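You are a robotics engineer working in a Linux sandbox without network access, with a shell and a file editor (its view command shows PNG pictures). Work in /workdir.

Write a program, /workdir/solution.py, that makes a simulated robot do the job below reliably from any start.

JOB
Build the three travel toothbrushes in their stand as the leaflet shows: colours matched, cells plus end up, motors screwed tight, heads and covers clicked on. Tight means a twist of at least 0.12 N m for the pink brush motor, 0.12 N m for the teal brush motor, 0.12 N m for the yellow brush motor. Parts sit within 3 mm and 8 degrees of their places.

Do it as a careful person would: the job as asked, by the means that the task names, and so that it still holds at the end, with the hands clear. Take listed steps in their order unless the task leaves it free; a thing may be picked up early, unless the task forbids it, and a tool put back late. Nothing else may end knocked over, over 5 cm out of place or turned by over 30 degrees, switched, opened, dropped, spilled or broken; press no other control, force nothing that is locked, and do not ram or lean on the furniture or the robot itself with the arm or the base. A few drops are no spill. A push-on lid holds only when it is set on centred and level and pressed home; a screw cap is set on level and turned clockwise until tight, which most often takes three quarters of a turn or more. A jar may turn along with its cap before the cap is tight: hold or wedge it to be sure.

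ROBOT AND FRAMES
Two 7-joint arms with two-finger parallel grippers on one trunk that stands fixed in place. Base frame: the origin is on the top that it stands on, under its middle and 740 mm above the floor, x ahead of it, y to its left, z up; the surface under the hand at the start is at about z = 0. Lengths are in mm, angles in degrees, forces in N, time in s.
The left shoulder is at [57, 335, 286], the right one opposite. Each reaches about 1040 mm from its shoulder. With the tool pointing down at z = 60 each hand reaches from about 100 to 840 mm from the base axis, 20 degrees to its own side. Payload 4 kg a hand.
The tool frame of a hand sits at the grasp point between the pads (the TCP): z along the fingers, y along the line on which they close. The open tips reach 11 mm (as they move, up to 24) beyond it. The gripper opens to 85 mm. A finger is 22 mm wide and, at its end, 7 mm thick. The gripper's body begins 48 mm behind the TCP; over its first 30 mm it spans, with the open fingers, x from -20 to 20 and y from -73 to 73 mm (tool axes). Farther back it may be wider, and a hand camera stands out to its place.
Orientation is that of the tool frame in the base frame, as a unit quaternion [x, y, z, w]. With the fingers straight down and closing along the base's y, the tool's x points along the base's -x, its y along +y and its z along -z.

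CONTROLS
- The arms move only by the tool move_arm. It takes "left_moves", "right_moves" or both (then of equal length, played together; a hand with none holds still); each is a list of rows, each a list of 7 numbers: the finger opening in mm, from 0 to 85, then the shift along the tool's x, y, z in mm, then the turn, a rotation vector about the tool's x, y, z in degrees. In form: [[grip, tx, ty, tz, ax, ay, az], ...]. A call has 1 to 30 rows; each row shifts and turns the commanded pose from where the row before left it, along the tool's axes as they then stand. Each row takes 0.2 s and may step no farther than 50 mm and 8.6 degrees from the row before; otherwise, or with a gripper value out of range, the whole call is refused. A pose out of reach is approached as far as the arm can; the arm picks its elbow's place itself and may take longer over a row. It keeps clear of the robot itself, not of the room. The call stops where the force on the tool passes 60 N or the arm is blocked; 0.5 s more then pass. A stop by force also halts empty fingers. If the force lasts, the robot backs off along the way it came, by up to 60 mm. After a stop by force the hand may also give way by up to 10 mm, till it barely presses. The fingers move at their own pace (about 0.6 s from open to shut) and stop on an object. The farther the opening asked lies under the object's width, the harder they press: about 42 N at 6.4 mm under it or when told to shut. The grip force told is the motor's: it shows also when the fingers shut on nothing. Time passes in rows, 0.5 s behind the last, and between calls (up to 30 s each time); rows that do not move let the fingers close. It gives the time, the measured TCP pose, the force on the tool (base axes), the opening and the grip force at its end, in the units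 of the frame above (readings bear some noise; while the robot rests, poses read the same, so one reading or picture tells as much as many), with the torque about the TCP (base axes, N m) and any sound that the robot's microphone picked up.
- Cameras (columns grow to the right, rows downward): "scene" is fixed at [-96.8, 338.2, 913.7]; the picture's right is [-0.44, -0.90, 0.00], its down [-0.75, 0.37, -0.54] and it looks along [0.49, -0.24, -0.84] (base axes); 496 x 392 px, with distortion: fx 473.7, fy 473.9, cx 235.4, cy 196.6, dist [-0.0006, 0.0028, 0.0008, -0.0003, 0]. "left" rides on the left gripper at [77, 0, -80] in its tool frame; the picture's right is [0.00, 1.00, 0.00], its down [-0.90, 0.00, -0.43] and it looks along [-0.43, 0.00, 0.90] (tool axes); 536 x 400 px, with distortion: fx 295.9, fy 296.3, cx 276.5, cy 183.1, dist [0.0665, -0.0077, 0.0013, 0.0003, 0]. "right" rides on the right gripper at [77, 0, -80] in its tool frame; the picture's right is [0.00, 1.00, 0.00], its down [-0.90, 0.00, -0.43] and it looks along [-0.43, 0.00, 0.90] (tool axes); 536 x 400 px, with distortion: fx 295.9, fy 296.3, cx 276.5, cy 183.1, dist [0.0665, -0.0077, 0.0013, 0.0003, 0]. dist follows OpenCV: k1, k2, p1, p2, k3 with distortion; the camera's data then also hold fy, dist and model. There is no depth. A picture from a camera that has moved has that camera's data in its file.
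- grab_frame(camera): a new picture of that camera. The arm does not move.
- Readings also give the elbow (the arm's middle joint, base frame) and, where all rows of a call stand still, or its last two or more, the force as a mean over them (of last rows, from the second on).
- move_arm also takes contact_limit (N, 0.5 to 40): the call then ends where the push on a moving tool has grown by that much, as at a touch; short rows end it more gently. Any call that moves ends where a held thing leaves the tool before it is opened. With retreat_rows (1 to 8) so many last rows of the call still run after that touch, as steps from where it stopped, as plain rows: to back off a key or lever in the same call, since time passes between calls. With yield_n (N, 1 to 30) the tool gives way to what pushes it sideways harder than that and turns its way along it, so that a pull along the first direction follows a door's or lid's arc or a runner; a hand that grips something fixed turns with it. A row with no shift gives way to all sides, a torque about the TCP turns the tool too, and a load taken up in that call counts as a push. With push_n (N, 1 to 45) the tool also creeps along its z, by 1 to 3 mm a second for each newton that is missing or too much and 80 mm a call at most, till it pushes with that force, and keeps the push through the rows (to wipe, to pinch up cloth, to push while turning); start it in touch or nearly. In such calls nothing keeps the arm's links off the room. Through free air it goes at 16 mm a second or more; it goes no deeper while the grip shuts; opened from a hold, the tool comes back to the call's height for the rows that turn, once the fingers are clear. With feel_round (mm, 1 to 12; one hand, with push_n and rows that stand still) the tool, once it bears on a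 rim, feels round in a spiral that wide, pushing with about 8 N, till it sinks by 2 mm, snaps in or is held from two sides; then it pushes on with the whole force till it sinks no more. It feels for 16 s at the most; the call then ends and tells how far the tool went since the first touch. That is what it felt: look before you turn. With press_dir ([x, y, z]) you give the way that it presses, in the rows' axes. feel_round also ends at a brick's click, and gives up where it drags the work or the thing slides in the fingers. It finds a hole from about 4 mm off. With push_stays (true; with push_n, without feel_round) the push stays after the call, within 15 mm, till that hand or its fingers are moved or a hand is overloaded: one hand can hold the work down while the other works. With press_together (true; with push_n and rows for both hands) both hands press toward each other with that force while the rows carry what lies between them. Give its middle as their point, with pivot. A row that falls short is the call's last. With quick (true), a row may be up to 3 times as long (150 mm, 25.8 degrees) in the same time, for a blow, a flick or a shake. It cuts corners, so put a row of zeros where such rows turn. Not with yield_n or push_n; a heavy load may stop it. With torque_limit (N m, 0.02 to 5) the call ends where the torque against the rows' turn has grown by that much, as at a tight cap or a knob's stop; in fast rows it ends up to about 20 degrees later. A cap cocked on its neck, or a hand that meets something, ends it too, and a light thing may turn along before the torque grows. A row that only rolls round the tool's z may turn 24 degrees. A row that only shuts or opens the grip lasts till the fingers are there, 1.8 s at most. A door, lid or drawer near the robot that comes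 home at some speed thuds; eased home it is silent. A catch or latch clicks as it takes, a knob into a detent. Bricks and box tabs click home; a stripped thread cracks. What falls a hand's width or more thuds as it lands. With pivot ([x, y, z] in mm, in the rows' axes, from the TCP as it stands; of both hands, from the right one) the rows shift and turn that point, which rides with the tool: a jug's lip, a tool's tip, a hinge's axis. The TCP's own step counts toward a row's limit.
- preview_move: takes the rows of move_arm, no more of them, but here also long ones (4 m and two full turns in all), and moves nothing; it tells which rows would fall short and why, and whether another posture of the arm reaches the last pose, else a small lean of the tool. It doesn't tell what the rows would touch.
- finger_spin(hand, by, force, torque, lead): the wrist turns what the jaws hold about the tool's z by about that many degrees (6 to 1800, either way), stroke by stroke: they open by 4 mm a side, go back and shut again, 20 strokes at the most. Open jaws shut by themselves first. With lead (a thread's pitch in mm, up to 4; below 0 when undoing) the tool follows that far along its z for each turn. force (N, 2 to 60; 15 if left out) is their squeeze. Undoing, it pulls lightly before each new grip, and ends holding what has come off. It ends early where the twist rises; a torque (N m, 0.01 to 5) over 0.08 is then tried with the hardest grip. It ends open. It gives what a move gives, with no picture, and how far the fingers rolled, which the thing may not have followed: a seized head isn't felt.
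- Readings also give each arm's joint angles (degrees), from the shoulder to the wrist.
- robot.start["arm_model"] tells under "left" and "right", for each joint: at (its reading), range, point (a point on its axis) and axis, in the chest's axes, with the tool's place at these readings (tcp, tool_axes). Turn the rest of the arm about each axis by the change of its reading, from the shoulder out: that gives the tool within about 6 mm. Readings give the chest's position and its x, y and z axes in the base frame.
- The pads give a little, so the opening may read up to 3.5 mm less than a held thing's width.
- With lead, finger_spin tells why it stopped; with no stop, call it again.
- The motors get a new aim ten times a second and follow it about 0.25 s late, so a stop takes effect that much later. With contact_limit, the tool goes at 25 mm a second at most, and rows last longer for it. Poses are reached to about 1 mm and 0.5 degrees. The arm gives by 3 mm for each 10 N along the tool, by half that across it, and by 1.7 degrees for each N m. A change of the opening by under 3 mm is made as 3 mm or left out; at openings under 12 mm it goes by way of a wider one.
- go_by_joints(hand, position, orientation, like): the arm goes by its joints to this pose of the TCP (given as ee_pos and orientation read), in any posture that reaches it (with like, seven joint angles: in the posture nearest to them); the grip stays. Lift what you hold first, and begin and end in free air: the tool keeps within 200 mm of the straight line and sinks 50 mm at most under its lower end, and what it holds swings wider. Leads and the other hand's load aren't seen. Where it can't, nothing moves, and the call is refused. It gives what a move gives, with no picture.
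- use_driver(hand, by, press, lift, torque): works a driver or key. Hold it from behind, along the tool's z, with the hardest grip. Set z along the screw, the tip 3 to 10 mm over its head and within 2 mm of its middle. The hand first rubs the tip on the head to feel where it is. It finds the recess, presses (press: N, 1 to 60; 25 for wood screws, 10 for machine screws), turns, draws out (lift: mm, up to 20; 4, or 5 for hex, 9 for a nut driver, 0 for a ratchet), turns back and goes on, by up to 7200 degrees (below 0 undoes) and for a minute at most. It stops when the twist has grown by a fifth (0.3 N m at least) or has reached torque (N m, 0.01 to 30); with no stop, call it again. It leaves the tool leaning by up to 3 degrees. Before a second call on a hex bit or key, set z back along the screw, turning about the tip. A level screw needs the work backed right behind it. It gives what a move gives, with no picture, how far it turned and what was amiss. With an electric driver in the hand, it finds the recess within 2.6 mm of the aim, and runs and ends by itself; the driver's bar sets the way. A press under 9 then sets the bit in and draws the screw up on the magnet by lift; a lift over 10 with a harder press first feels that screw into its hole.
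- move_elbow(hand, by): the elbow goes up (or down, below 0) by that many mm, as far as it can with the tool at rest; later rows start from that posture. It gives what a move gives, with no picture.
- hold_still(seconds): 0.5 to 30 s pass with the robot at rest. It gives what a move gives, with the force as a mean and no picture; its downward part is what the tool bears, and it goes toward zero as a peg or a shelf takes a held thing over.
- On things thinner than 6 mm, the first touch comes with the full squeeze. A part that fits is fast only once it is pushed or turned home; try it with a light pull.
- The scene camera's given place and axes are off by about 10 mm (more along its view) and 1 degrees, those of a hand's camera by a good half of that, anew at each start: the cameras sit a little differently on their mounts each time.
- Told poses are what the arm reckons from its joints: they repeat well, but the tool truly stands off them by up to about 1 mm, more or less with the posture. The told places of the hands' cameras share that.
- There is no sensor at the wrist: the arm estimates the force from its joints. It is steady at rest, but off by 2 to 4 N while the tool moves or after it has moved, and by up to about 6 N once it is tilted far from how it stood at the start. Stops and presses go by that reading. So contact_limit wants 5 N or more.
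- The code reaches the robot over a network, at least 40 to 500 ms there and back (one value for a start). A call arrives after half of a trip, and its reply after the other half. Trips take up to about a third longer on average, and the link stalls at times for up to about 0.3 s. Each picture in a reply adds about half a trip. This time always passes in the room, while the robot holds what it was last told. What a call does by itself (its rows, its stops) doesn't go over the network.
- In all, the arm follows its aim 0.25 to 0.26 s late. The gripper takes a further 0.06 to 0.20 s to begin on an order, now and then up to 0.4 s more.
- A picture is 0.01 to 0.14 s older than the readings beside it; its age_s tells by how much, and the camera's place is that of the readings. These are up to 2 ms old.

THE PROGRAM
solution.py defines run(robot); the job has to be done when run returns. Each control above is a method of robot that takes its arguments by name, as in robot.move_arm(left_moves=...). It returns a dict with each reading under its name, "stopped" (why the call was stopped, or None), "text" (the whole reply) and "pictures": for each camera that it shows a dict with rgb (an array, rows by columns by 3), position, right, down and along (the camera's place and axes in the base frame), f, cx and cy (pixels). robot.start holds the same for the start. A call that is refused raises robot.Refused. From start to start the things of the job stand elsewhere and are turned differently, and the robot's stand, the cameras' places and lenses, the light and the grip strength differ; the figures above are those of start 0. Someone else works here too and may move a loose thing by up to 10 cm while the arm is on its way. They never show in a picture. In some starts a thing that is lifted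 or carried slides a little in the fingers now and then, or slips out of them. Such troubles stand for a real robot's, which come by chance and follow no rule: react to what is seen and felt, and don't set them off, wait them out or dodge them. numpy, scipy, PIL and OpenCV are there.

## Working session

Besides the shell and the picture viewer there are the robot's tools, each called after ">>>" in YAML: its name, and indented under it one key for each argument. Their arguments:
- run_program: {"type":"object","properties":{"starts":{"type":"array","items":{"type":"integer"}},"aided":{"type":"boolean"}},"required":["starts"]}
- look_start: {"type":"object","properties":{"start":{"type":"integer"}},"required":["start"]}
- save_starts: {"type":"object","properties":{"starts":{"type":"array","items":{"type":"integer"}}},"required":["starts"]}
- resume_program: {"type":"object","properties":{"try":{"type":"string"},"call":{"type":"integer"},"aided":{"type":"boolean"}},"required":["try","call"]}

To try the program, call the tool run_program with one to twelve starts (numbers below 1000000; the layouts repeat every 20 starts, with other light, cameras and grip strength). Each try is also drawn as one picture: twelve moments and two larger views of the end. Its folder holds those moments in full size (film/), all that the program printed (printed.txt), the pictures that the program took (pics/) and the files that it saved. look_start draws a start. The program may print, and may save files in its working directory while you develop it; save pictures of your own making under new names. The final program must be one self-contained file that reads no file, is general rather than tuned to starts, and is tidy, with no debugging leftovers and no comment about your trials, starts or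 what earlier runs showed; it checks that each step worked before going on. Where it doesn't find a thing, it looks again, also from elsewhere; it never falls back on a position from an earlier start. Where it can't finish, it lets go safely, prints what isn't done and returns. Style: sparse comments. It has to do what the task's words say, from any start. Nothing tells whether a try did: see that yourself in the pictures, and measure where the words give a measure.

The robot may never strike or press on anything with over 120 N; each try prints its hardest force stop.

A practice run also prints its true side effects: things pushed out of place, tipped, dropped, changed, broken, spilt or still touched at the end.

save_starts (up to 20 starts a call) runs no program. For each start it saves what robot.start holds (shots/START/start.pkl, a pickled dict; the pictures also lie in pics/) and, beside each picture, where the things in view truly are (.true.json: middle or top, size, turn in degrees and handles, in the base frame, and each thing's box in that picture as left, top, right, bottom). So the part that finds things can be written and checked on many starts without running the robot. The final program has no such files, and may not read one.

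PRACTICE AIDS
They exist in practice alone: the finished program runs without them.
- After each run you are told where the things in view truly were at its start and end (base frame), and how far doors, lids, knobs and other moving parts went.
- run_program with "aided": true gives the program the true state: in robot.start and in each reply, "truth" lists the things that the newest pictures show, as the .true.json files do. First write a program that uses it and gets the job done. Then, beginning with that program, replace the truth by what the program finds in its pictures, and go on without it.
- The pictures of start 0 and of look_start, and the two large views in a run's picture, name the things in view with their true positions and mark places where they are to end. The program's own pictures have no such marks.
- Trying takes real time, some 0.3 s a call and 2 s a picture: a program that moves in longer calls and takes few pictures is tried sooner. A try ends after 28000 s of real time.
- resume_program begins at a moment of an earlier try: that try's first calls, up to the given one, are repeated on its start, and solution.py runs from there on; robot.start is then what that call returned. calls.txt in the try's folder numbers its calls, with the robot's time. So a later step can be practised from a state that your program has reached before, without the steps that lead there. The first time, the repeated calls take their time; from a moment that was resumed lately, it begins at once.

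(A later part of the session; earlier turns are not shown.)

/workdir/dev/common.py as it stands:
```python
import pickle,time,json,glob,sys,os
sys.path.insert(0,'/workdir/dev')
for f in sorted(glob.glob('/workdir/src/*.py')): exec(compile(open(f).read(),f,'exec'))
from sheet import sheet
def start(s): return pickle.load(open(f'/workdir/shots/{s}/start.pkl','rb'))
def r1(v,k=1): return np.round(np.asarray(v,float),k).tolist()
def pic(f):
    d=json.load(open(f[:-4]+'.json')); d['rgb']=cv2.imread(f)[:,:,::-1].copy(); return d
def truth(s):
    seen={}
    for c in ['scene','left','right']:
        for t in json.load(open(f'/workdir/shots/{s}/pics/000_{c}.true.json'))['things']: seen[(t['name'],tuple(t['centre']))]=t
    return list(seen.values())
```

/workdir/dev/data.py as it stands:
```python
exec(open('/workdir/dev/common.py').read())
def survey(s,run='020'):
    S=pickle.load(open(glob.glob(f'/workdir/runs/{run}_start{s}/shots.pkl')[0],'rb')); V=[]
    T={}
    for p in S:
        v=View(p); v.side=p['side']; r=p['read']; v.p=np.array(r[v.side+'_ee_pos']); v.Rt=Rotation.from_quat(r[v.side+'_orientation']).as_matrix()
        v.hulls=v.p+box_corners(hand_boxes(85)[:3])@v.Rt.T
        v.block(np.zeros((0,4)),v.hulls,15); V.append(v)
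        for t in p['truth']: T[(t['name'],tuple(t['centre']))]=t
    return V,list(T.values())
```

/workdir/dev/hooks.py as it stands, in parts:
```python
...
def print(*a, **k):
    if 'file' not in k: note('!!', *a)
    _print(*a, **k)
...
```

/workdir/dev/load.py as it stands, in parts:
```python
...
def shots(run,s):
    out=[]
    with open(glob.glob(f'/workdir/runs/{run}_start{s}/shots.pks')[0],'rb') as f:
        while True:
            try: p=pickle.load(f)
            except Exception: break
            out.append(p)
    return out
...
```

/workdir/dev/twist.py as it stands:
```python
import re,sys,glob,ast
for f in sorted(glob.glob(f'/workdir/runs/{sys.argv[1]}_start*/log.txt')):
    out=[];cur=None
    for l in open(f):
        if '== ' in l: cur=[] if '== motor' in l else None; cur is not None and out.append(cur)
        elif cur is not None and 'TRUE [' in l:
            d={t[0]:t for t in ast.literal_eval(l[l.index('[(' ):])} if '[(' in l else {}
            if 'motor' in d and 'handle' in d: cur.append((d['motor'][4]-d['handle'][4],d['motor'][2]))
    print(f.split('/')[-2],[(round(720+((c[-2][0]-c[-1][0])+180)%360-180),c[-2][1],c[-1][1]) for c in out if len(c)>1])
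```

```bash
cd /workdir && python3 dev/twist.py 030; for s in 114 116 117 118 121 122 126 128 135; do echo "--- $s"; grep -E '!!|REFUSED|shove|search|thud|call|insert.*\(-?[12]|insert.*, -?1' runs/030_start$s/log.txt | grep -v -E "heard: snap|contact_limit|push on the tool|grown" | cut -c1-170; done; sed -n '/== cell yellow/,/== cell pink/p' runs/030_start116/log.txt | cut -c1-170
```

```text
030_start114 [(723, 56.0, 52.0), (727, 56.0, 52.0)]
030_start116 [(726, 56.0, 52.0), (724, 56.0, 52.0)]
030_start117 [(723, 56.0, 52.0), (723, 56.0, 52.0)]
030_start118 [(725, 56.0, 52.0), (723, 56.0, 52.0)]
030_start121 [(725, 56.0, 52.0), (724, 56.0, 52.0)]
030_start122 [(729, 56.0, 52.0), (722, 56.0, 52.0)]
030_start126 [(724, 56.0, 52.0), (724, 56.0, 52.0)]
030_start128 [(723, 56.0, 52.0), (723, 56.0, 52.0), (725, 56.0, 52.0)]
030_start135 [(726, 56.0, 52.0), (723, 56.0, 52.0)]
--- 114
[213|26|84] search: boards 2 missing [] weak []
[289|30|118]    insert handle (0, 0) height 4.3 [-0.9, -1.4, 0.7]
[529|43|254]    insert cell (0, 0) height 28.2 [0.3, 1.1, -0.3]
[612|48|298]    insert cell (0, 0) height 28.0 [0.1, -1.0, -1.0]
[772|58|380]    insert ring (0, 0) height 47.9 [0.6, -1.2, -0.1]
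[919|67|457]    insert ring (0, 0) height 48.5 [-1.2, -1.3, -0.6]
[1200|74|590] !! yellow brush, motor: the yellow motor isn't between the fingers
[1503|84|737] call go_by_joints ['heard: thud', 'stopped (left hand): the held thing left the tool; the commanded pose is now the measured one']
[1503|84|737] !! pink brush, motor: the part slipped out of the fingers
[1614|95|788] search: boards 2 missing [] weak []
[2008|112|967]    insert head (0, 0) height 104.9 [0.5, 0.5, 13.4]
[2090|117|1012]    insert head (0, 0) height 105.4 [-1.0, 0.0, 13.9]
[2230|123|1094]    insert head (0, 0) height 105.3 [-1.1, -0.3, 12.8]
[2623|139|1287]    insert cover (0, 0) height 97.3 [3.8, -2.6, 1.2]
[2679|140|1319] !! DONE
--- 116
[201|27|84] search: boards 2 missing [] weak []
[280|30|119]    insert handle (0, 0) height 4.1 [-0.3, 0.3, -1.2]
[356|34|165]    insert handle (0, 0) height 4.2 [-0.1, 1.0, -1.2]
[595|48|299]    insert cell (0, 0) height 28.2 [-1.0, 1.2, 0.0]
[630|49|315] !! yellow brush, cell: the cell isn't where it was
[749|65|367] search: boards 2 missing [] weak [('cell', np.float64(0.53))]
[840|68|391] !! yellow brush, cell: the cell isn't where it was
[949|84|442] search: boards 2 missing [] weak []
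[1030|89|476]    insert cell (0, 0) height 28.3 [-2.0, 1.2, -0.8]
[1609|120|785]    insert motor (0, 0) height 54.9 [-3.8, -1.8, 3.9]
[2207|140|1090]    insert head (0, 0) height 105.8 [0.7, 1.8, 13.0]
[2281|145|1138]    insert head (0, 0) height 106.5 [-0.3, 3.6, 13.1]
[2360|150|1187]    insert head (0, 0) height 106.4 [-0.6, 1.7, 13.8]
[2841|173|1445] !! DONE
--- 117
[179|24|83] search: boards 3 missing [] weak []
[311|31|159]    insert handle (0, 0) height 4.0 [-0.4, -0.3, -1.2]
[443|42|245]    insert cell (0, 0) height 31.2 [0.9, -0.2, -1.4]
[783|66|460]    insert ring (0, 0) height 47.5 [-0.7, 0.7, 1.0]
[826|69|485] !! teal brush, motor: the teal motor isn't between the fingers
[907|74|535]    insert motor (0, 0) height 55.6 [-1.9, -1.7, 2.5]
[1119|79|653]    insert motor (0, 0) height 55.1 [-0.1, -2.5, 1.6]
[1586|89|903]    insert head (0, 0) height 105.9 [-2.5, 1.1, 12.2]
[1667|94|951]    insert head (0, 0) height 105.9 [-2.9, -1.0, 12.6]
[1733|99|993] !! yellow brush, head: the yellow head has slid in the fingers
[1815|104|1046]    insert head (0, 0) height 105.3 [-2.0, -0.5, 13.9]
[1905|108|1098]    insert cover (0, 0) height 93.6 [1.0, 1.1, 2.5]
[2270|126|1294] !! DONE
--- 118
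[197|28|86] search: boards 2 missing [] weak [('teal motor', np.float64(0.45))]
[344|35|163]    insert handle (0, 0) height 4.4 [-0.2, -0.5, 1.1]
[453|40|228]    insert handle (0, 0) height 4.1 [1.0, -0.7, 1.0]
[625|51|314]    insert cell (0, 0) height 29.0 [-0.1, 0.3, 1.9]
[675|54|342] REFUSED go_by_joints it found no way there; nothing moved
[845|65|438]    insert ring (0, 0) height 48.1 [-1.2, -1.3, 3.1]
[1714|90|876]    insert head (0, 0) height 104.9 [-1.3, 0.8, 12.2]
[1785|96|922]    insert head (0, 0) height 105.6 [-1.5, -0.2, 13.0]
[1864|100|971]    insert head (0, 0) height 105.2 [-0.7, 0.8, 13.6]
[1944|103|1013]    insert cover (0, 0) height 94.6 [0.8, 1.0, 3.8]
[2057|109|1078]    insert cover (0, 0) height 93.7 [0.2, 1.5, 0.0]
[2168|113|1142]    insert cover (0, 0) height 94.0 [0.3, 0.9, 1.9]
[2209|114|1170] !! DONE
--- 121
[193|28|84] search: boards 2 missing [] weak []
[675|62|383]    insert ring (0, 0) height 47.8 [2.0, -1.0, 0.5]
[792|73|466]    insert ring (0, 0) height 47.9 [1.2, -1.8, -1.3]
[1537|94|864]    insert head (0, 0) height 105.4 [0.7, 0.4, 12.3]
[1611|98|913]    insert head (0, 0) height 105.5 [-0.2, 0.5, 14.0]
[1684|103|963]    insert head (0, 0) height 105.8 [-0.5, -0.7, 13.4]
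[1817|112|1036]    insert cover (0, 0) height 93.5 [-0.1, -0.2, -1.6]
[2077|129|1197]    insert cover (0, 0) height 93.5 [2.1, 2.5, -1.1]
[2124|131|1229] !! DONE
--- 122
[181|25|83] search: boards 2 missing [] weak [('teal motor', np.float64(0.43))]
[252|29|119]    insert handle (0, 0) height 4.6 [-0.9, -0.2, 1.2]
[313|32|158]    insert handle (0, 0) height 3.6 [0.3, -0.6, 1.3]
[376|36|201]    insert handle (0, 0) height 3.8 [0.6, 1.8, 1.4]
[450|41|246]    insert cell (0, 0) height 28.1 [1.3, 1.0, 0.6]
[502|46|276] REFUSED go_by_joints it found no way there; nothing moved
[502|46|276] REFUSED go_by_joints it found no way there; nothing moved
[508|46|278] REFUSED go_by_joints it found no way there; nothing moved
[525|46|290]    insert cell (0, 0) height 28.2 [0.0, 1.6, 1.0]
[609|50|335]    insert cell (0, 0) height 29.9 [-0.8, 1.5, -1.2]
[666|57|374]    insert ring (0, 0) height 47.6 [-1.0, 1.0, -1.4]
[724|62|412]    insert ring (0, 0) height 48.1 [-0.5, 1.3, -2.3]
[783|66|448]    insert ring (0, 0) height 47.9 [-1.4, 0.3, -1.1]
[863|71|490] call go_by_joints ['heard: thud', 'stopped (left hand): the held thing left the tool; the commanded pose is now the measured one']
[863|71|490] !! teal brush, motor: the part slipped out of the fingers
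[960|85|543] search: boards 2 missing [] weak []
[1002|86|558] !! teal brush, motor: the teal motor isn't between the fingers
[1315|98|725]    insert motor (0, 0) height 55.7 [-1.7, 1.7, 6.9]
[1554|104|852]    insert motor (0, 0) height 55.4 [-1.2, 1.0, 7.7]
[1782|110|979]    insert head (0, 0) height 104.7 [-1.3, 1.6, 12.2]
[1860|115|1029]    insert head (0, 0) height 105.0 [-0.1, 0.8, 12.9]
[1932|119|1074]    insert head (0, 0) height 105.4 [-0.1, 2.7, 12.9]
[2082|131|1151]    insert cover (0, 0) height 93.5 [-1.2, -1.1, 2.4]
[2289|139|1271]    insert cover (0, 0) height 93.5 [0.2, 1.7, 4.5]
[2338|142|1305] !! DONE
--- 126
[189|29|86] search: boards 2 missing [] weak []
[401|39|206]    insert handle (0, 0) height 3.5 [0.7, 1.1, 0.6]
[567|50|300]    insert cell (0, 0) height 28.2 [1.1, -1.3, 0.4]
[828|69|460]    insert ring (0, 0) height 48.4 [1.8, 1.2, 0.6]
[1385|90|758]    insert motor (0, 0) height 56.0 [0.9, 1.2, 4.2]
[1590|97|870]    insert head (0, 0) height 105.5 [2.2, 1.1, 12.7]
[1659|101|917]    insert head (0, 0) height 106.3 [1.4, 1.3, 13.2]
[1735|106|967]    insert head (0, 0) height 106.2 [1.0, -1.3, 13.3]
[1823|109|1013]    insert cover (0, 0) height 93.2 [-0.9, 0.7, 1.0]
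[2201|135|1223] !! DONE
--- 128
[191|30|85] search: boards 2 missing [] weak [('yellow cover', np.float64(0.57)), ('teal head', np.float64(0.55))]
[277|33|122]    insert handle (0, 0) height 4.1 [2.5, -0.9, -1.1]
[393|39|194] call move_arm ['stopped in row 6 (left hand): the held thing left the tool; the commanded pose is now the measured one']
[393|39|194] !! pink brush, handle: the part slipped out of the fingers
[478|52|241] search: boards 2 missing [] weak []
[554|54|277]    insert handle (0, 0) height 3.9 [-1.1, -1.6, 0.8]
[620|60|320]    insert cell (0, 0) height 31.5 [-1.0, -1.5, 0.4]
[708|65|369]    insert cell (0, 0) height 31.3 [3.7, -0.3, -1.9]
[780|69|413]    insert cell (0, 0) height 31.5 [2.1, 0.1, 1.4]
[906|80|490]    insert ring (0, 0) height 48.0 [-1.3, 0.4, 1.3]
[1270|94|690]    insert motor (0, 0) height 56.6 [4.1, 1.3, 5.0]
[1472|104|790] call go_by_joints ['heard: thud', 'stopped (right hand): the held thing left the tool; the commanded pose is now the measured one']
[1472|104|790] !! pink brush, motor: the part slipped out of the fingers
[1581|116|845] search: boards 2 missing [] weak []
[1938|131|1034]    insert head (0, 0) height 105.5 [2.6, -0.3, 13.5]
[2054|137|1110]    insert head (0, 0) height 105.9 [1.7, -2.6, 13.6]
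[2145|141|1166]    insert head (0, 0) height 105.4 [1.4, 0.0, 12.7]
[2225|144|1214]    insert cover (0, 0) height 93.4 [6.4, 1.3, 0.6]
[2379|155|1301]    insert cover (0, 0) height 94.0 [4.4, 1.2, 0.3]
[2538|162|1387]    insert cover (0, 0) height 93.7 [-1.4, -1.0, -0.5]
[2575|163|1415] !! DONE
--- 135
[195|26|86] search: boards 2 missing [] weak []
[438|36|221]    insert handle (0, 0) height 4.2 [-0.8, 0.4, 1.8]
[600|46|309]    insert cell (0, 0) height 31.1 [-0.6, 0.0, 1.4]
[850|64|463] REFUSED go_by_joints it found no way there; nothing moved
[878|65|482]    insert ring (0, 0) height 48.3 [1.0, 1.3, 2.0]
[971|69|531]    insert motor (0, 0) height 55.8 [-2.2, 1.0, 13.0]
[1697|85|903]    insert head (0, 0) height 105.9 [-0.9, 0.6, 13.3]
[1780|90|956]    insert head (0, 0) height 106.4 [-1.6, -0.1, 12.6]
[1910|95|1036]    insert head (0, 0) height 105.0 [-1.0, -1.7, 13.9]
[2224|111|1214] !! pink brush, cover: the pink cover isn't between the fingers
[2410|123|1313] !! DONE
[609|48|308] == cell yellow brush
[609|48|308]   plan cell None inf False
[630|49|315]    refind cell [902.2, -218.3, 7.0] [0.14, -0.99, -0.01] 0.63 0.0
[630|49|315] !! yellow brush, cell: the cell isn't where it was
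[630|49|315] 
[644|49|322]    measure yellow brush [374.2, 58.5, 61.0] [0.2, 0.6] 0.98 245
[644|49|322]    cell [0.0, 0.0] 0
[644|49|322]    TRUE [('handle', [-0.1, 0.9], 4.0, 0, 5.0)]
[749|65|367] search: boards 2 missing [] weak [('cell', np.float64(0.53))]
[749|65|367]   plan cell None inf False
[799|65|376]    refind cell [916.3, -63.9, 7.3] [-0.57, -0.82, 0.01] 0.18 0.62
[799|66|376]   plan cell None inf False
[826|67|385]    refind cell [921.7, -53.6, 5.5] [-0.58, -0.82, 0.01] 0.26 0.45
[826|68|385]   plan cell None inf False
[840|68|391]    refind cell [893.2, -208.1, 9.7] [-0.13, -0.99, -0.01] 0.45 0.63
[840|68|391] !! yellow brush, cell: the cell isn't where it was
[840|68|391] 
[854|69|398]    measure yellow brush [373.9, 58.5, 61.0] [-0.1, 0.8] 1.0 245
[854|69|398]    cell [0.0, 0.0] 0
[854|69|398]    TRUE [('handle', [0.0, 0.9], 4.0, 0, 5.0)]
[949|84|442] search: boards 2 missing [] weak []
[949|85|442]   plan cell right 0.9 True
[985|86|452]    refind cell [264.9, 142.7, 23.7] [0.01, 0.0, 1.0] 0.91 0.81
[992|87|456]    at grasp [0.3, 0.4, 0.0] 0.95 0.87 lean -0.4
[995|87|457]    width 13.9 26.8
[1018|88|469]    measure yellow brush [373.8, 58.5, 60.4] [-0.3, 0.6] 0.93 248
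[1023|89|473]    load [0.6, 0.1, -0.1, 0.1, -0.1, 0.0, 0.0] amount 0.16 match 0.83 0.76 82 width 13.9
[1025|89|475]    TRUE load off (tool) [0.4, -0.1, -1.3] tilt 1 vs 0.7
[1025|89|475]    TRUE [('handle', [0.1, 0.8], 4.0, 0, 5.0), ('cell', [0.4, 0.2], 68.0, 1, -152.0)]
[1030|89|476]    insert cell (0, 0) height 28.3 [-2.0, 1.2, -0.8]
[1043|89|485]    measure yellow brush [373.9, 58.6, 60.8] [-0.1, 0.8] 0.93 247
[1043|89|485]    cell [0.66, 0.49] 0
[1043|89|485]    TRUE [('handle', [0.0, 0.8], 4.0, 0, 5.0), ('cell', [-1.0, 0.8], 8.0, 0, -157.0)]
[1043|89|485] checkpoint 485
[1043|89|485] == ring teal brush
[1043|94|485]   plan ring right 1.2 True
[1063|94|492]    refind ring [521.9, -23.5, 17.1] [-0.01, 0.02, 1.0] 0.95 0.68
[1071|95|497]    at grasp [-0.3, 0.2, 0.1] 0.52 0.53 lean -0.2
[1073|95|498]    width 27.3 21.4
[1084|96|507]    measure teal brush [443.5, 58.4, 61.5] [-0.7, 0.4] 0.89 239
[1087|96|510]    load [0.3, -0.1, -0.6, 0.0, -0.0, 0.0, -0.1] amount 0.07 match 0.77 0.73 101 width 27.3
[1089|96|512]    TRUE load off (tool) [1.0, 0.3, -2.1] tilt 0 vs 0.7
[1089|96|512]    TRUE [('handle', [0.1, 0.7], 4.0, 0, 92.0), ('cell', [0.1, -0.3], 8.0, 0, -149.0), ('ring', [0.6, 0.5], 69.0, 0, -164.0)]
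[1092|96|513]    insert ring (0, 0) height 48.2 [-0.6, 0.2, 0.8]
[1111|97|524]    measure teal brush [443.9, 58.3, 61.3] [-0.4, 0.0] 0.83 259
[1111|97|524]    gauge ring 46.8 0.95 85
[1111|97|524]    TRUE [('handle', [-0.1, 0.7], 4.0, 0, 92.0), ('cell', [-0.1, -0.3], 8.0, 0, -149.0), ('ring', [0.0, 0.7], 48.0, 0, -164.0)]
[1111|97|524] checkpoint 524
[1111|97|524] == ring pink brush
[1111|100|524]   plan ring right 1.2 True
[1132|100|530]    refind ring [637.8, -21.8, 16.8] [-0.01, 0.01, 1.0] 0.94 0.67
[1142|101|537]    at grasp [-0.3, 0.7, 0.3] 0.41 0.51 lean 0.8
[1144|101|538]    width 27.3 21.0
[1156|102|547]    measure pink brush [514.4, 57.9, 60.7] [0.2, -0.4] 0.93 243
[1159|102|550]    load [-0.5, -0.5, 0.5, 0.0, -0.5, -0.0, 0.0] amount 0.17 match 0.56 0.72 101 width 27.3
[1165|102|555]    TRUE load off (tool) [0.0, -0.6, -2.2] tilt 1 vs 0.4
[1165|102|555]    TRUE [('handle', [-0.3, 0.9], 4.0, 0, -171.0), ('cell', [0.7, -0.1], 8.0, 0, 3.0), ('ring', [-0.4, 1.1], 68.0, 1, -164.0)]
[1168|102|556]    insert ring (0, 0) height 48.2 [-3.6, -0.8, -0.9]
[1182|103|566]    measure pink brush [514.0, 57.6, 60.4] [-0.2, -1.3] 0.95 254
[1182|103|566]    gauge ring 46.4 0.98 85
[1182|103|566]    TRUE [('handle', [-0.1, 0.8], 4.0, 0, -171.0), ('cell', [0.9, -0.2], 8.0, 0, 3.0), ('ring', [-0.0, 1.2], 48.0, 0, -164.0)]
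[1182|103|566] checkpoint 566
[1182|103|566] == ring yellow brush
[1182|104|566]   plan ring right 1.4 True
[1202|105|572]    refind ring [579.5, -22.9, 17.2] [-0.01, 0.01, 1.0] 0.92 0.7
[1210|105|577]    at grasp [-0.2, 0.7, 0.3] 0.51 0.51 lean 0.8
[1212|105|578]    width 26.7 17.5
[1223|106|587]    measure yellow brush [374.3, 58.3, 60.9] [0.1, 0.4] 0.93 238
[1226|107|590]    load [0.4, -0.0, 0.3, 0.0, -0.1, -0.0, -0.0] amount 0.16 match 0.57 0.75 101 width 26.7
[1228|107|592]    TRUE load off (tool) [-1.3, -0.7, -1.4] tilt 1 vs 0.4
[1228|107|592]    TRUE [('ring', [-0.4, 1.6], 68.0, 1, -164.0), ('handle', [-0.3, 0.8], 4.0, 0, 5.0), ('cell', [-1.3, 0.8], 8.0, 0, -157.0)]
[1232|107|593]    insert ring (0, 0) height 47.3 [-0.6, 0.3, -0.1]
[1246|107|603]    measure yellow brush [374.1, 58.4, 60.7] [0.4, 0.4] 0.96 257
[1246|107|603]    gauge ring 46.6 0.98 84
[1246|107|603]    TRUE [('ring', [-1.1, 0.7], 48.0, 0, -164.0), ('handle', [0.1, 0.8], 4.0, 0, 5.0), ('cell', [-0.9, 0.8], 8.0, 0, -157.0)]
[1246|107|603] checkpoint 603
[1246|107|603] == motor teal brush
[1246|108|603]   plan teal motor right 22.3 False
[1259|108|610]    refind teal motor [61.2, 95.8, 11.9] [0.85, -0.52, 0.02] 0.93 0.91
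[1269|109|617]    at grasp [0.3, 0.4, 0.6] 1.0 0.89 lean 134.1
[1271|109|618]    width 25.7 35.0
[1275|111|621]    set down 3.4 [431.7, 244.8, 27.8]
[1296|112|629]   plan teal motor right 2.9 True
[1322|113|637]    refind teal motor [442.7, 240.0, 11.8] [0.86, -0.5, 0.0] 0.99 0.89
[1335|113|645]    at grasp [-0.2, 0.1, -0.2] 0.75 0.91 lean 59.8
[1337|113|646]    width 25.1 35.2
[1355|114|656]    measure teal brush [443.9, 58.4, 60.8] [0.3, 0.5] 0.94 269
[1362|115|660]    load [-0.2, 0.0, -0.5, -0.0, -0.1, 0.0, -0.0] amount 0.15 match 0.67 0.65 104 width 25.1
[1367|115|665]    TRUE load off (tool) [0.5, 0.4, -1.4] tilt 1 vs 0.6
< truncated lines 240-335 >
...-59.7, 39.6] tilt 0 vs 0.6
[1920|133|928]    TRUE [('ring', [-0.2, -0.2], 48.0, 0, -165.0), ('handle', [-0.4, -0.1], 4.0, 0, 5.0), ('cell', [-0.4, -0.1], 8.0, 0, -157.0)]
[1924|133|930]    felt [368.4, 46.9, 89.2] [0.1, -0.2, -0.1] [-0.4, 2.3, 8.6]
[1924|133|930]    insert motor (0, 0) height 56.4 [-0.4, 2.3, 8.6]
[1937|133|939]    measure yellow brush [377.7, 56.6, 115.6] [1.3, -2.4] 0.94 190
[1937|133|939]    gauge motor 56.6 1.0 132
[1937|133|939]    TRUE [('ring', [-0.2, -0.3], 48.0, 0, -164.0), ('handle', [0.1, -1.0], 4.0, 0, 5.0), ('cell', [0.1, -1.0], 8.0, 0, -157.0)]
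[1952|136|944]    push [377.1, 58.1, 93.8] [-4.5, 5.6, 16.5]
[1954|136|945]    push [377.3, 57.9, 93.8] [-5.4, 6.7, 19.1]
[1957|136|946]    stroke [41.0, 31.0, 1.0, 109.0, -0.0, 40.0, -70.0] [24.0, 34.0, -24.0, 109.0, 20.0, 42.0, 0.0] links [183.9, 183.3] sunk 0.7 [-4.4, 6.8, 16.9] 0.09
[1970|136|954]    push [377.2, 57.8, 92.6] [-4.2, 6.5, 14.7]
[1972|136|955]    push [377.2, 57.8, 92.6] [-4.9, 7.0, 19.0]
[1975|136|956]    stroke [40.0, 32.0, -0.0, 109.0, 0.0, 40.0, -71.0] [23.0, 34.0, -25.0, 108.0, 21.0, 42.0, -1.0] links [182.6, 182.2] sunk 0.6 [-6.0, 6.2, 20.4] 0.08
[1987|136|963]    push [377.0, 57.5, 94.0] [-4.6, 6.4, 16.1]
[1988|136|964]    push [377.1, 57.5, 94.0] [-5.1, 6.8, 18.2]
[1991|136|965]    stroke [40.0, 31.0, -1.0, 109.0, 1.0, 40.0, -72.0] [23.0, 34.0, -26.0, 108.0, 22.0, 43.0, -1.0] links [183.8, 183.7] sunk 0.7 [-4.7, 6.1, 19.5] -0.03
[2004|136|973]    push [377.7, 57.7, 93.9] [-4.0, 4.9, 16.4]
[2006|136|974]    push [377.7, 57.8, 93.9] [-4.5, 5.3, 18.6]
[2008|136|975]    stroke [39.0, 31.0, -2.0, 109.0, 1.0, 40.0, -72.0] [23.0, 34.0, -26.0, 108.0, 22.0, 42.0, -2.0] links [183.9, 183.4] sunk 0.7 [-4.5, 3.9, 19.6] 0.02
[2020|136|982]    push [377.5, 57.8, 93.2] [-2.1, 4.9, 15.5]
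[2022|136|983]    push [377.3, 57.7, 93.2] [-2.0, 6.0, 19.7]
[2024|136|984]    stroke [39.0, 31.0, -2.0, 109.0, 2.0, 39.0, -72.0] [22.0, 35.0, -27.0, 108.0, 23.0, 42.0, -2.0] links [182.9, 182.0] sunk 0.6 [-3.6, 4.3, 16.8] 0.08
[2037|136|992]    push [377.7, 57.4, 94.7] [-5.3, 5.1, 15.8]
[2038|136|993]    push [377.8, 57.5, 94.7] [-6.3, 5.8, 20.1]
[2041|136|994]    stroke [38.0, 31.0, -3.0, 109.0, 2.0, 40.0, -72.0] [22.0, 35.0, -27.0, 109.0, 23.0, 42.0, -2.0] links [184.5, 182.6] sunk 1.7 [-3.7, 2.9, 16.2] 0.06
[2054|136|1002]    push [377.6, 57.1, 93.8] [-4.7, 5.2, 16.6]
[2056|136|1003]    push [377.6, 57.2, 93.8] [-5.2, 5.5, 19.0]
[2058|136|1004]    stroke [38.0, 31.0, -3.0, 109.0, 2.0, 40.0, -72.0] [20.0, 35.0, -29.0, 108.0, 24.0, 43.0, -3.0] links [184.1, 183.1] sunk 0.8 [-5.2, 6.5, 19.5] 0.05
[2068|136|1009]    push [378.4, 57.3, 94.5] [-4.7, 5.8, 15.4]
[2069|136|1010]    push [378.3, 57.2, 94.5] [-4.7, 7.0, 19.6]
[2072|136|1011]    stroke [38.0, 32.0, -3.0, 109.0, 2.0, 40.0, -73.0] [21.0, 35.0, -29.0, 108.0, 25.0, 43.0, -4.0] links [183.7, 181.6] sunk 2.7 [-2.7, 3.0, 17.2] 0.09
[2083|136|1017]    push [377.7, 57.0, 93.5] [-3.8, 4.4, 16.2]
[2084|136|1018]    push [377.7, 57.4, 93.4] [-3.1, 4.1, 17.5]
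[2085|136|1019]    push [377.7, 57.2, 93.4] [-3.0, 5.7, 20.0]
[2088|136|1020]    stroke [37.0, 32.0, -5.0, 109.0, 4.0, 40.0, -74.0] [20.0, 35.0, -29.0, 108.0, 25.0, 43.0, -4.0] links [183.3, 183.1] sunk 0.3 [-4.3, 5.0, 20.5] 0.11
[2098|136|1025]    push [377.6, 57.2, 93.5] [-4.2, 3.4, 15.3]
[2100|136|1026]    push [377.6, 57.2, 93.4] [-5.3, 4.5, 19.4]
[2103|136|1027]    stroke [37.0, 32.0, -5.0, 109.0, 4.0, 40.0, -75.0] [19.0, 36.0, -31.0, 108.0, 26.0, 44.0, -5.0] links [183.4, 183.4] sunk -0.1 [-4.2, 6.0, 20.0] 0.01
[2112|136|1032]    push [377.7, 57.5, 94.1] [-3.7, 5.3, 17.4]
[2114|136|1033]    push [377.6, 57.7, 94.0] [-3.9, 4.8, 19.0]
[2117|136|1034]    stroke [37.0, 31.0, -5.0, 109.0, 4.0, 40.0, -74.0] [19.0, 35.0, -31.0, 108.0, 26.0, 43.0, -5.0] links [183.8, 184.1] sunk 0.1 [-6.0, 5.2, 18.7] 0.09
[2128|136|1040]    push [377.4, 57.4, 93.5] [-3.6, 5.4, 16.8]
[2129|136|1041]    push [377.3, 57.6, 93.4] [-3.6, 5.0, 18.5]
[2132|136|1042]    stroke [36.0, 32.0, -7.0, 109.0, 5.0, 39.0, -75.0] [18.0, 36.0, -32.0, 108.0, 27.0, 43.0, -6.0] links [183.0, 182.9] sunk 0.3 [-4.1, 6.5, 20.6] 0.06
[2150|137|1053]    measure yellow brush [380.5, 56.7, 119.8] [2.4, -0.9] 0.89 185
[2150|137|1053]    gauge motor 52.5 1.0 132
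[2150|137|1053]    TRUE [('ring', [0.4, 0.2], 48.0, 0, -161.0), ('handle', [0.2, -0.1], 4.0, 0, 9.0), ('cell', [1.2, -0.1], 8.0, 0, -154.0)]
[2150|137|1053] checkpoint 1053
[2150|137|1053] == head teal brush
[2150|138|1053]   plan teal head left 1.3 True
[2167|139|1062]    refind teal head [105.3, -14.5, 27.9] [0.01, 0.0, 1.0] 0.93 0.4
[2176|139|1067]    at grasp [-0.0, 0.2, 0.0] 1.0 0.52 lean 14.7
[2178|139|1068]    width 12.4 30.1
[2190|140|1077]    measure teal brush [445.6, 59.8, 115.3] [-0.7, 0.7] 0.88 294
[2193|140|1080]    load [-0.1, 0.1, -0.9, 0.1, 1.5, -0.0, 0.0] amount 0.21 match 0.7 0.75 57 width 12.4
[2198|140|1085]    TRUE load off (tool) [-0.3, 0.6, 0.5] tilt 1 vs 1.0
[2198|140|1085]    TRUE [('handle', [-0.6, 0.2], 4.0, 0, 99.0), ('cell', [-0.6, -0.8], 8.0, 0, -142.0), ('ring', [-0.4, -0.0], 48.0, 0, -158.0), ('motor', [0.0, -0.4], 52
[2203|140|1087]    felt [447.6, 62.1, 142.0] [1.2, -0.8, -0.4] [-0.8, 1.2, 2.8]
[2204|140|1088]    push [449.0, 61.8, 139.1] [0.3, 1.0, 4.9]
[2206|140|1089]    push [449.7, 61.1, 138.5] [0.4, 1.7, 10.6]
[2207|140|1090]    push [449.3, 61.1, 138.2] [0.7, 1.8, 13.0]
[2207|140|1090]    insert head (0, 0) height 105.8 [0.7, 1.8, 13.0]
[2209|140|1091]    push [449.6, 60.6, 137.3] [0.2, 2.5, 18.1]
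[2210|140|1092] call move_arm ['heard: snap']
[2210|140|1092]    push [449.3, 60.9, 132.9] [-0.6, 2.2, 17.9]
[2223|141|1101]    measure teal brush [448.1, 58.4, 168.8] [0.6, 0.0] 0.92 320
[2223|141|1101]    gauge head 102.0 1.0 72
[2223|141|1101]    TRUE [('handle', [0.2, -0.4], 4.0, 0, 100.0), ('cell', [0.2, -1.4], 8.0, 0, -141.0), ('ring', [0.0, -0.4], 48.0, 0, -157.0), ('motor', [-0.3, -0.4], 52
[2223|141|1101] checkpoint 1101
[2223|141|1101] == head pink brush
[2223|142|1101]   plan pink head left 1.3 True
[2240|143|1109]    refind pink head [162.7, -8.6, 28.2] [0.0, 0.0, 1.0] 1.0 0.49
[2251|144|1116]    at grasp [0.3, 0.0, 0.0] 1.0 0.52 lean 15.0
[2253|144|1117]    width 12.7 32.2
[2265|145|1126]    measure pink brush [516.4, 58.2, 115.9] [-0.4, -0.4] 0.86 298
[2268|145|1129]    load [0.5, -0.1, -0.2, -0.0, -2.5, 0.0, 0.0] amount 0.32 match 0.49 0.74 57 width 12.7
[2270|145|1131]    TRUE load off (tool) [-0.3, 0.4, 0.8] tilt 1 vs 0.6
[2270|145|1131]    TRUE [('handle', [0.1, -0.9], 4.0, 0, -155.0), ('cell', [0.1, -0.9], 8.0, 0, 20.0), ('ring', [0.2, -0.7], 48.0, 0, -144.0), ('motor', [0.4, -0.5], 52.0
[2274|145|1133]    felt [519.3, 59.6, 143.4] [-0.5, 0.3, -0.1] [1.0, 2.3, 3.3]
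[2276|145|1134]    push [519.6, 59.6, 143.2] [-0.1, 2.6, 10.1]
[2277|145|1135]    push [518.7, 60.1, 140.3] [0.4, 2.6, 7.7]
[2278|145|1136]    push [519.2, 60.1, 140.0] [-0.1, 3.1, 10.0]
[2280|145|1137]    push [519.2, 59.9, 139.9] [0.0, 3.4, 11.6]
[2281|145|1138]    push [519.3, 59.5, 139.5] [-0.3, 3.6, 13.1]
[2281|145|1138]    insert head (0, 0) height 106.5 [-0.3, 3.6, 13.1]
[2283|145|1139]    push [520.1, 59.1, 138.8] [-1.0, 3.4, 18.8]
[2284|145|1140]    push [520.4, 59.2, 138.0] [-1.8, 3.7, 22.4]
[2286|145|1141] call move_arm ['heard: snap']
[2286|145|1141]    push [519.4, 59.4, 133.9] [-1.8, 3.3, 22.4]
[2298|146|1149]    measure pink brush [516.2, 58.1, 168.5] [-0.2, -0.2] 0.91 323
[2298|146|1149]    gauge head 101.9 1.0 72
[2298|146|1149]    TRUE [('handle', [0.3, -0.5], 4.0, 0, -156.0), ('cell', [0.3, -0.5], 8.0, 0, 19.0), ('ring', [1.3, -0.5], 48.0, 0, -145.0), ('motor', [0.5, -0.4], 52.0
[2298|146|1149] checkpoint 1149
[2298|146|1149] == head yellow brush
[2298|147|1149]   plan yellow head left 1.2 True
[2318|148|1157]    refind yellow head [220.5, -2.8, 28.2] [0.0, 0.0, 1.0] 1.0 0.51
[2329|149|1164]    at grasp [-0.1, 0.1, -0.0] 0.95 0.44 lean 14.9
[2331|149|1165]    width 12.4 31.3
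[2343|150|1174]    measure yellow brush [378.1, 58.8, 115.7] [0.6, 0.5] 0.9 293
[2346|150|1177]    load [-0.2, -0.2, -0.6, 0.1, 0.8, -0.0, 0.0] amount 0.18 match 0.37 0.53 57 width 12.4
[2352|150|1182]    TRUE load off (tool) [62.6, 35.1, 3.2] tilt 0 vs 0.5
[2352|150|1182]    TRUE [('ring', [0.6, -0.3], 48.0, 0, -161.0), ('handle', [-0.2, -0.1], 4.0, 0, 9.0), ('cell', [0.8, -0.1], 8.0, 0, -154.0)]
[2356|150|1184]    felt [381.0, 59.7, 143.5] [0.4, 0.6, -0.2] [-1.0, 1.2, 4.0]
[2357|150|1185]    push [381.0, 60.2, 140.3] [-0.3, 1.9, 7.5]
[2359|150|1186]    push [381.4, 60.5, 139.9] [-0.8, 1.4, 9.9]
[2360|150|1187]    push [381.5, 60.2, 139.3] [-0.6, 1.7, 13.8]
[2360|150|1187]    insert head (0, 0) height 106.4 [-0.6, 1.7, 13.8]
[2362|150|1188]    push [381.8, 58.7, 138.6] [-2.1, 0.7, 18.6]
[2363|150|1189]    push [382.4, 59.3, 137.6] [-2.7, -0.3, 23.9]
[2365|150|1190]    push [382.1, 60.9, 131.1] [-1.4, 0.0, 21.2]
[2366|150|1191] call move_arm ['heard: snap']
[2366|150|1191]    push [382.1, 60.4, 126.8] [-1.1, 2.1, 19.0]
[2379|151|1200]    measure yellow brush [377.7, 58.7, 168.7] [0.3, 0.3] 0.85 323
[2379|151|1200]    gauge head 101.5 1.0 72
[2379|151|1200]    TRUE [('ring', [0.9, -1.1], 48.0, 0, -159.0), ('handle', [-0.0, 0.0], 4.0, 0, 10.0), ('cell', [1.0, -1.0], 8.0, 0, -152.0)]
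[2379|151|1200] checkpoint 1200
[2379|151|1200] == cover teal brush
[2379|151|1200]   plan teal cover left 3.3 True
[2392|151|1207]    refind teal cover [182.2, 106.1, 13.6] [-0.16, -0.99, 0.02] 0.7 0.63
[2405|152|1212]    at grasp [-0.8, -0.3, -0.4] 0.55 0.58 lean 44.1
[2407|152|1213]    width 25.7 17.2
[2424|153|1224]    measure teal brush [447.7, 58.4, 168.5] [0.3, -0.0] 0.86 272
[2431|153|1228]    load [-0.3, 0.2, 0.6, -0.2, 0.8, 0.2, -0.1] amount 0.11 match 0.61 0.71 122 width 25.7
[2437|154|1233]    TRUE load off (tool) [0.1, 0.6, 1.2] tilt 1 vs 0.5
[2437|154|1233]    TRUE [('handle', [-0.0, -0.4], 4.0, 0, 100.0), ('cell', [-0.0, -1.4], 8.0, 0, -141.0), ('ring', [-0.1, -0.4], 48.0, 0, -157.0), ('motor', [-0.3, -0.4],
[2446|154|1235]    insert cover (0, 0) height 93.6 [-1.0, -0.1, 3.8]
[2458|154|1244]    measure teal brush [448.7, 59.2, 177.3] [0.7, 0.4] 0.81 336
[2458|154|1244]    gauge cover 93.2 0.72 168
[2458|154|1244]    TRUE [('handle', [0.1, -0.3], 4.0, 0, 100.0), ('cell', [0.1, -1.3], 8.0, 0, -141.0), ('ring', [-0.1, -0.4], 48.0, 0, -157.0), ('motor', [-0.5, -0.6], 5
[2472|154|1253]    push [450.0, 58.7, 201.1] [-0.6, 2.7, 6.9]
[2474|154|1254]    push [450.5, 57.5, 201.0] [-1.0, 3.2, 13.9]
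[2475|154|1255]    push [450.6, 57.9, 200.8] [-1.5, 3.2, 20.1]
[2477|154|1256] call move_arm ['heard: snap']
[2477|154|1256]    push [450.2, 57.7, 200.0] [-1.5, 3.3, 25.3]
[2492|155|1266]    measure teal brush [448.6, 57.9, 177.5] [0.7, -0.0] 0.75 359
[2492|155|1266]    gauge cover 91.5 0.78 168
[2492|155|1266]    TRUE [('handle', [1.1, -1.0], 4.0, 0, 100.0), ('cell', [1.1, -1.0], 8.0, 0, -141.0), ('ring', [-0.1, -1.0], 48.0, 0, -157.0), ('motor', [0.5, -1.0], 52
[2492|155|1266] checkpoint 1266
[2492|155|1266] == cover pink brush
[2492|156|1266]   plan pink cover right 20.6 False
[2523|156|1277]    refind pink cover [221.8, 208.5, 12.9] [-0.88, 0.48, 0.02] 0.76 0.78
[2531|157|1282]    at grasp [-0.3, 0.4, -0.0] 0.65 0.71 lean -88.7
[2533|157|1283]    width 25.1 17.5
[2537|160|1286]    set down 3.8 [360.1, -80.0, 27.4]
[2559|160|1293]   plan pink cover left 3.5 True
[2578|161|1300]    refind pink cover [360.1, -80.8, 13.8] [1.0, 0.01, -0.02] 0.87 0.77
[2588|161|1305]    at grasp [0.7, -0.4, -0.3] 0.68 0.78 lean 46.4
[2590|161|1306]    width 25.1 18.2
[2614|162|1318]    measure pink brush [516.6, 58.2, 168.9] [-0.2, -0.2] 0.88 336
[2619|162|1322]    load [0.2, 0.0, -0.9, -0.1, -4.1, 0.1, -0.1] amount 0.52 match 0.86 0.84 122 width 25.1
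[2624|162|1326]    TRUE load off (tool) [-0.8, 0.5, 0.4] tilt 1 vs 0.4
[2624|162|1326]    TRUE [('handle', [0.0, -0.7], 4.0, 0, -156.0), ('cell', [0.0, -0.7], 8.0, 0, 19.0), ('ring', [1.1, -0.6], 48.0, 0, -145.0), ('motor', [0.2, -0.5], 52.0
[2632|162|1328]    insert cover (0, 0) height 93.6 [0.3, 3.4, 2.4]
[2643|163|1336]    measure pink brush [516.4, 58.1, 177.1] [-0.2, -0.2] 0.9 356
[2643|163|1336]    gauge cover 92.8 0.79 169
[2643|163|1336]    TRUE [('handle', [0.2, -0.6], 4.0, 0, -156.0), ('cell', [0.2, -0.6], 8.0, 0, 19.0), ('ring', [1.3, -0.5], 48.0, 0, -145.0), ('motor', [0.4, -0.4], 52.0
[2658|163|1345]    push [517.6, 57.9, 201.3] [-1.2, 3.8, 6.6]
[2659|163|1346]    push [517.5, 57.8, 201.1] [-0.2, 3.7, 12.8]
[2661|163|1347]    push [517.3, 57.3, 200.7] [0.1, 3.9, 18.3]
[2662|163|1348] call move_arm ['heard: snap']
[2662|163|1348]    push [517.5, 57.8, 199.9] [-0.3, 4.0, 23.3]
[2679|164|1358]    measure pink brush [517.1, 57.5, 177.3] [0.0, -0.4] 0.88 352
[2679|164|1358]    gauge cover 91.6 0.79 168
[2679|164|1358]    TRUE [('handle', [0.0, -0.5], 4.0, 0, -156.0), ('cell', [0.0, -0.5], 8.0, 0, 19.0), ('ring', [1.0, -0.4], 48.0, 0, -145.0), ('motor', [-0.0, -0.2], 52.
[2679|164|1358] checkpoint 1358
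[2679|164|1358] == cover yellow brush
[2679|164|1358]   plan yellow cover left 22.5 False
[2693|165|1364]    refind yellow cover [26.4, -137.4, 14.7] [-0.27, -0.96, 0.01] 0.81 0.74
[2700|165|1368]    at grasp [-0.2, 0.4, -0.4] 0.66 0.76 lean -89.4
[2702|165|1369]    width 25.1 17.8
[2706|169|1372]    set down 3.7 [440.2, 240.1, 28.1]
[2726|169|1378]    felt [440.5, 240.4, 29.3] [0.4, 0.0, -0.1] [-1.5, 2.6, 5.3]
[2730|169|1381]   plan yellow cover left 3.3 True
[2744|170|1388]    refind yellow cover [440.9, 240.4, 13.0] [0.87, 0.5, -0.02] 0.93 0.68
[2758|171|1396]    at grasp [0.7, 0.2, -0.1] 0.7 0.76 lean 46.3
[2760|171|1397]    width 25.1 18.1
[2780|172|1408]    measure yellow brush [377.9, 58.3, 168.8] [0.3, 0.2] 0.93 335
[2785|172|1412]    load [-0.4, -0.1, -0.8, 0.0, -1.6, -0.0, -0.1] amount 0.26 match 0.88 0.71 119 width 25.1
[2787|172|1414]    TRUE load off (tool) [46.5, -67.8, 68.5] tilt 0 vs 0.2
[2787|172|1414]    TRUE [('ring', [0.8, -1.0], 48.0, 0, -159.0), ('handle', [-0.1, 0.0], 4.0, 0, 10.0), ('cell', [0.9, -1.0], 8.0, 0, -153.0)]
[2796|172|1416]    insert cover (0, 0) height 93.6 [-2.0, 2.0, 3.1]
[2807|172|1424]    measure yellow brush [378.2, 58.4, 176.9] [0.4, 0.1] 0.8 308
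[2807|173|1424]    gauge cover 93.0 0.81 168
[2807|173|1424]    TRUE [('ring', [0.7, -1.1], 48.0, 0, -159.0), ('handle', [-0.1, -0.1], 4.0, 0, 10.0), ('cell', [0.9, -1.1], 8.0, 0, -153.0)]
[2822|173|1433]    push [379.3, 59.0, 201.3] [-0.7, 2.4, 7.8]
[2823|173|1434]    push [380.0, 58.4, 201.0] [-1.3, 2.7, 15.6]
[2825|173|1435]    push [380.2, 58.5, 200.8] [-2.1, 2.6, 22.4]
[2827|173|1436] call move_arm ['heard: snap']
[2827|173|1436]    push [379.7, 58.8, 199.9] [-2.1, 3.8, 27.9]
[2841|173|1445]    measure yellow brush [379.2, 57.9, 177.7] [0.7, -0.1] 0.78 293
[2841|173|1445]    gauge cover 91.9 0.85 168
[2841|173|1445]    TRUE [('ring', [0.4, -1.1], 48.0, 0, -159.0), ('handle', [0.6, -1.1], 4.0, 0, 10.0), ('cell', [0.6, -1.1], 8.0, 0, -153.0)]
[2841|173|1445] checkpoint 1445
[2841|173|1445] !! DONE
[2850|173|1449] memory 350
```

```bash
cd /workdir && cat > /tmp/drift.py <<'EOF'
import pickle,sys,numpy as np
for d in sys.argv[1:]:
    f=open(f'/workdir/runs/{d}/shots.pks','rb'); last=None; out=[]
    while True:
        try: p=pickle.load(f)
        except EOFError: break
        for t in p['truth'] or []:
            if 'stand' in t['name']:
                c=tuple(t['centre'][:2])+(t['yaw'],)
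                if c!=last: out.append(f"{p['n']}:{p['step'] and p['step'][0]}:{c}")
                last=c
    print(d,' '.join(out))
EOF
python3 /tmp/drift.py 030_start128 030_start116 030_start121
```

```text
030_start128 6:None:(262.0, 203.0, -96.0) 651:motor:(262.0, 204.0, -96.0) 768:motor:(263.0, 205.0, -96.0) 993:motor:(264.0, 207.0, -97.0)
030_start116 6:None:(444.0, 59.0, -180.0) 750:motor:(444.0, 60.0, 180.0) 866:motor:(445.0, 60.0, 180.0) 1050:motor:(447.0, 58.0, -180.0)
030_start121 6:None:(462.0, 67.0, -85.0) 588:motor:(463.0, 66.0, -85.0) 708:motor:(464.0, 66.0, -84.0) 756:motor:(464.0, 67.0, -84.0) 823:motor:(465.0, 67.0, -85.0)
```

```bash
cd /workdir && cat dev/load.py dev/off.py | cut -c1-220; cat dev/t_find.py | cut -c1-220
```

```text
exec(open('/workdir/dev/common.py').read())
def note(*a): pass
def shots(run,s):
    out=[]
    with open(glob.glob(f'/workdir/runs/{run}_start{s}/shots.pks')[0],'rb') as f:
        while True:
            try: p=pickle.load(f)
            except Exception: break
            out.append(p)
    return out
def view(p,mount=None,load=False):
    q=dict(p,rgb=cv2.imdecode(p['rgb'],1)); v=View(q,p['mount'] if mount is None else mount); s=v.side=p['side']; r=p['read']
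    v.p=np.array(r[s+'_ee_pos']); v.Rt=Rotation.from_quat(r[s+'_orientation']).as_matrix(); v.width=r[s+'_grip_width']
    v.hulls=list(v.p+finger_corners(v.width)@v.Rt.T)
    return v.block(np.zeros((0,4)),v.hulls)
def bgr(p): return cv2.imdecode(p['rgb'],1)[:,:,::-1].copy()
exec(open('/workdir/dev/load.py').read())
src=open('/workdir/dev/hooks.py').read()
STATE={}
exec(src[src.index('def restore'):src.index('def dev_run')])
class Fake:
    class Refused(Exception): pass
    def __init__(s,st): s.start=st
def job_at(run,s,n,parked=True):
    st=dict(start(s%20)); st.pop('arm_model'); job=restore(Fake(st),glob.glob(f'/workdir/runs/{run}_start{s}/state_{n}.pkl')[0])
    for a in job.arms:
        _,_,p,R=a.chain.forward(PARKED[None]); r=a.readings
        r[a.side+'_joint angles']=PARKED.copy(); r[a.side+'_ee_pos']=p[0]; r[a.side+'_orientation']=Rotation.from_matrix(R[0]).as_quat(); a.aim=p[0],R[0]
    return job
def moves(run,s):
    out=[]
    with open(glob.glob(f'/workdir/runs/{run}_start{s}/moves.pks')[0],'rb') as f:
        while True:
            try: out.append(pickle.load(f))
            except Exception: break
    return out
def pose_at(job,run,s,n):
    m=[m for m in moves(run,s) if m[0]<=n][-1]; job.arms[0].readings.update(m[4])
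    for a in job.arms: a.aim=a.p,a.R; a.grip=a.width
exec(open('dev/data.py').read())
WANT=[(k,c) for k in ('handle','motor','head','cover') for c in COLOURS]+[('cell',None),('ring',None)]*3
def compare(found,T,cands=()):
    for p in found:
        c=p.base+p.axis*p.shape.length/2
        ts=[t for t in T if p.kind in t['name'] and (not p.colour or p.colour in t['name'])]
        t=min(ts,key=lambda t:norm(c-t['centre'])) if ts else None
        s=''
        if t: s=f"err {r1(c-t['centre'])}"+(f" yaw {round((bearing(p.axis)-t['yaw']+180)%360-180)}" if t['tilt']>45 else f" tilt {round(angle(p.axis,UP))}")
        print(f"   {p.name:14}{r1(c,0)} {p.match:.2f} {p.like:.2f} {s}")
    print('   rest',[(p.name,r1(p.middle,0),round(p.match,2),round(p.like,2)) for p in sorted(cands,key=lambda p:-p.score) if p not in found][:6])
if __name__=='__main__':
 for s in (0,1,5):
    V,T=survey(s); t=time.time()
    sc,st=max((find_stand([v],(350,0),400) for v in V[2:4]+V[9:11]),key=lambda b:b[0])
    for side in ('left','right'):
        vs=[v for v in V if v.side==side]
        m,s2,e=calibrate(vs,st,np.zeros(6)); [v.remount(m) for v in vs]; print(s,side,r1(m,2),round(e,2))
    L=find_leaflet(V); big=np.vstack([slab(L,12.),mast()]+[rod((60,y,0),(60,y,330),48.) for y in (330,-330)])
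    [v.block(big,v.hulls,8) for v in V]
    C=find_clutter(V); [v.block(np.vstack([big,C]),v.hulls,8) for v in V]
    B=find_boards(V); print([(r1(b.middle),round(bearing(b.R[:,0]))) for b in B],len(C),round(time.time()-t,1))
    def floor(g):
        z=np.zeros(len(g))
        for b in B: z[b.under(g)]=8
        z[(abs((g-s2.middle)@turn(UP,s2.yaw))[:,:2]<(108,30)).all(1)]=24
        return z
    t=time.time(); found,cands=find_parts(V,WANT,floor,(400,0),600); print(len(found),round(time.time()-t,1))
    compare(found,T+truth(s),cands)
```

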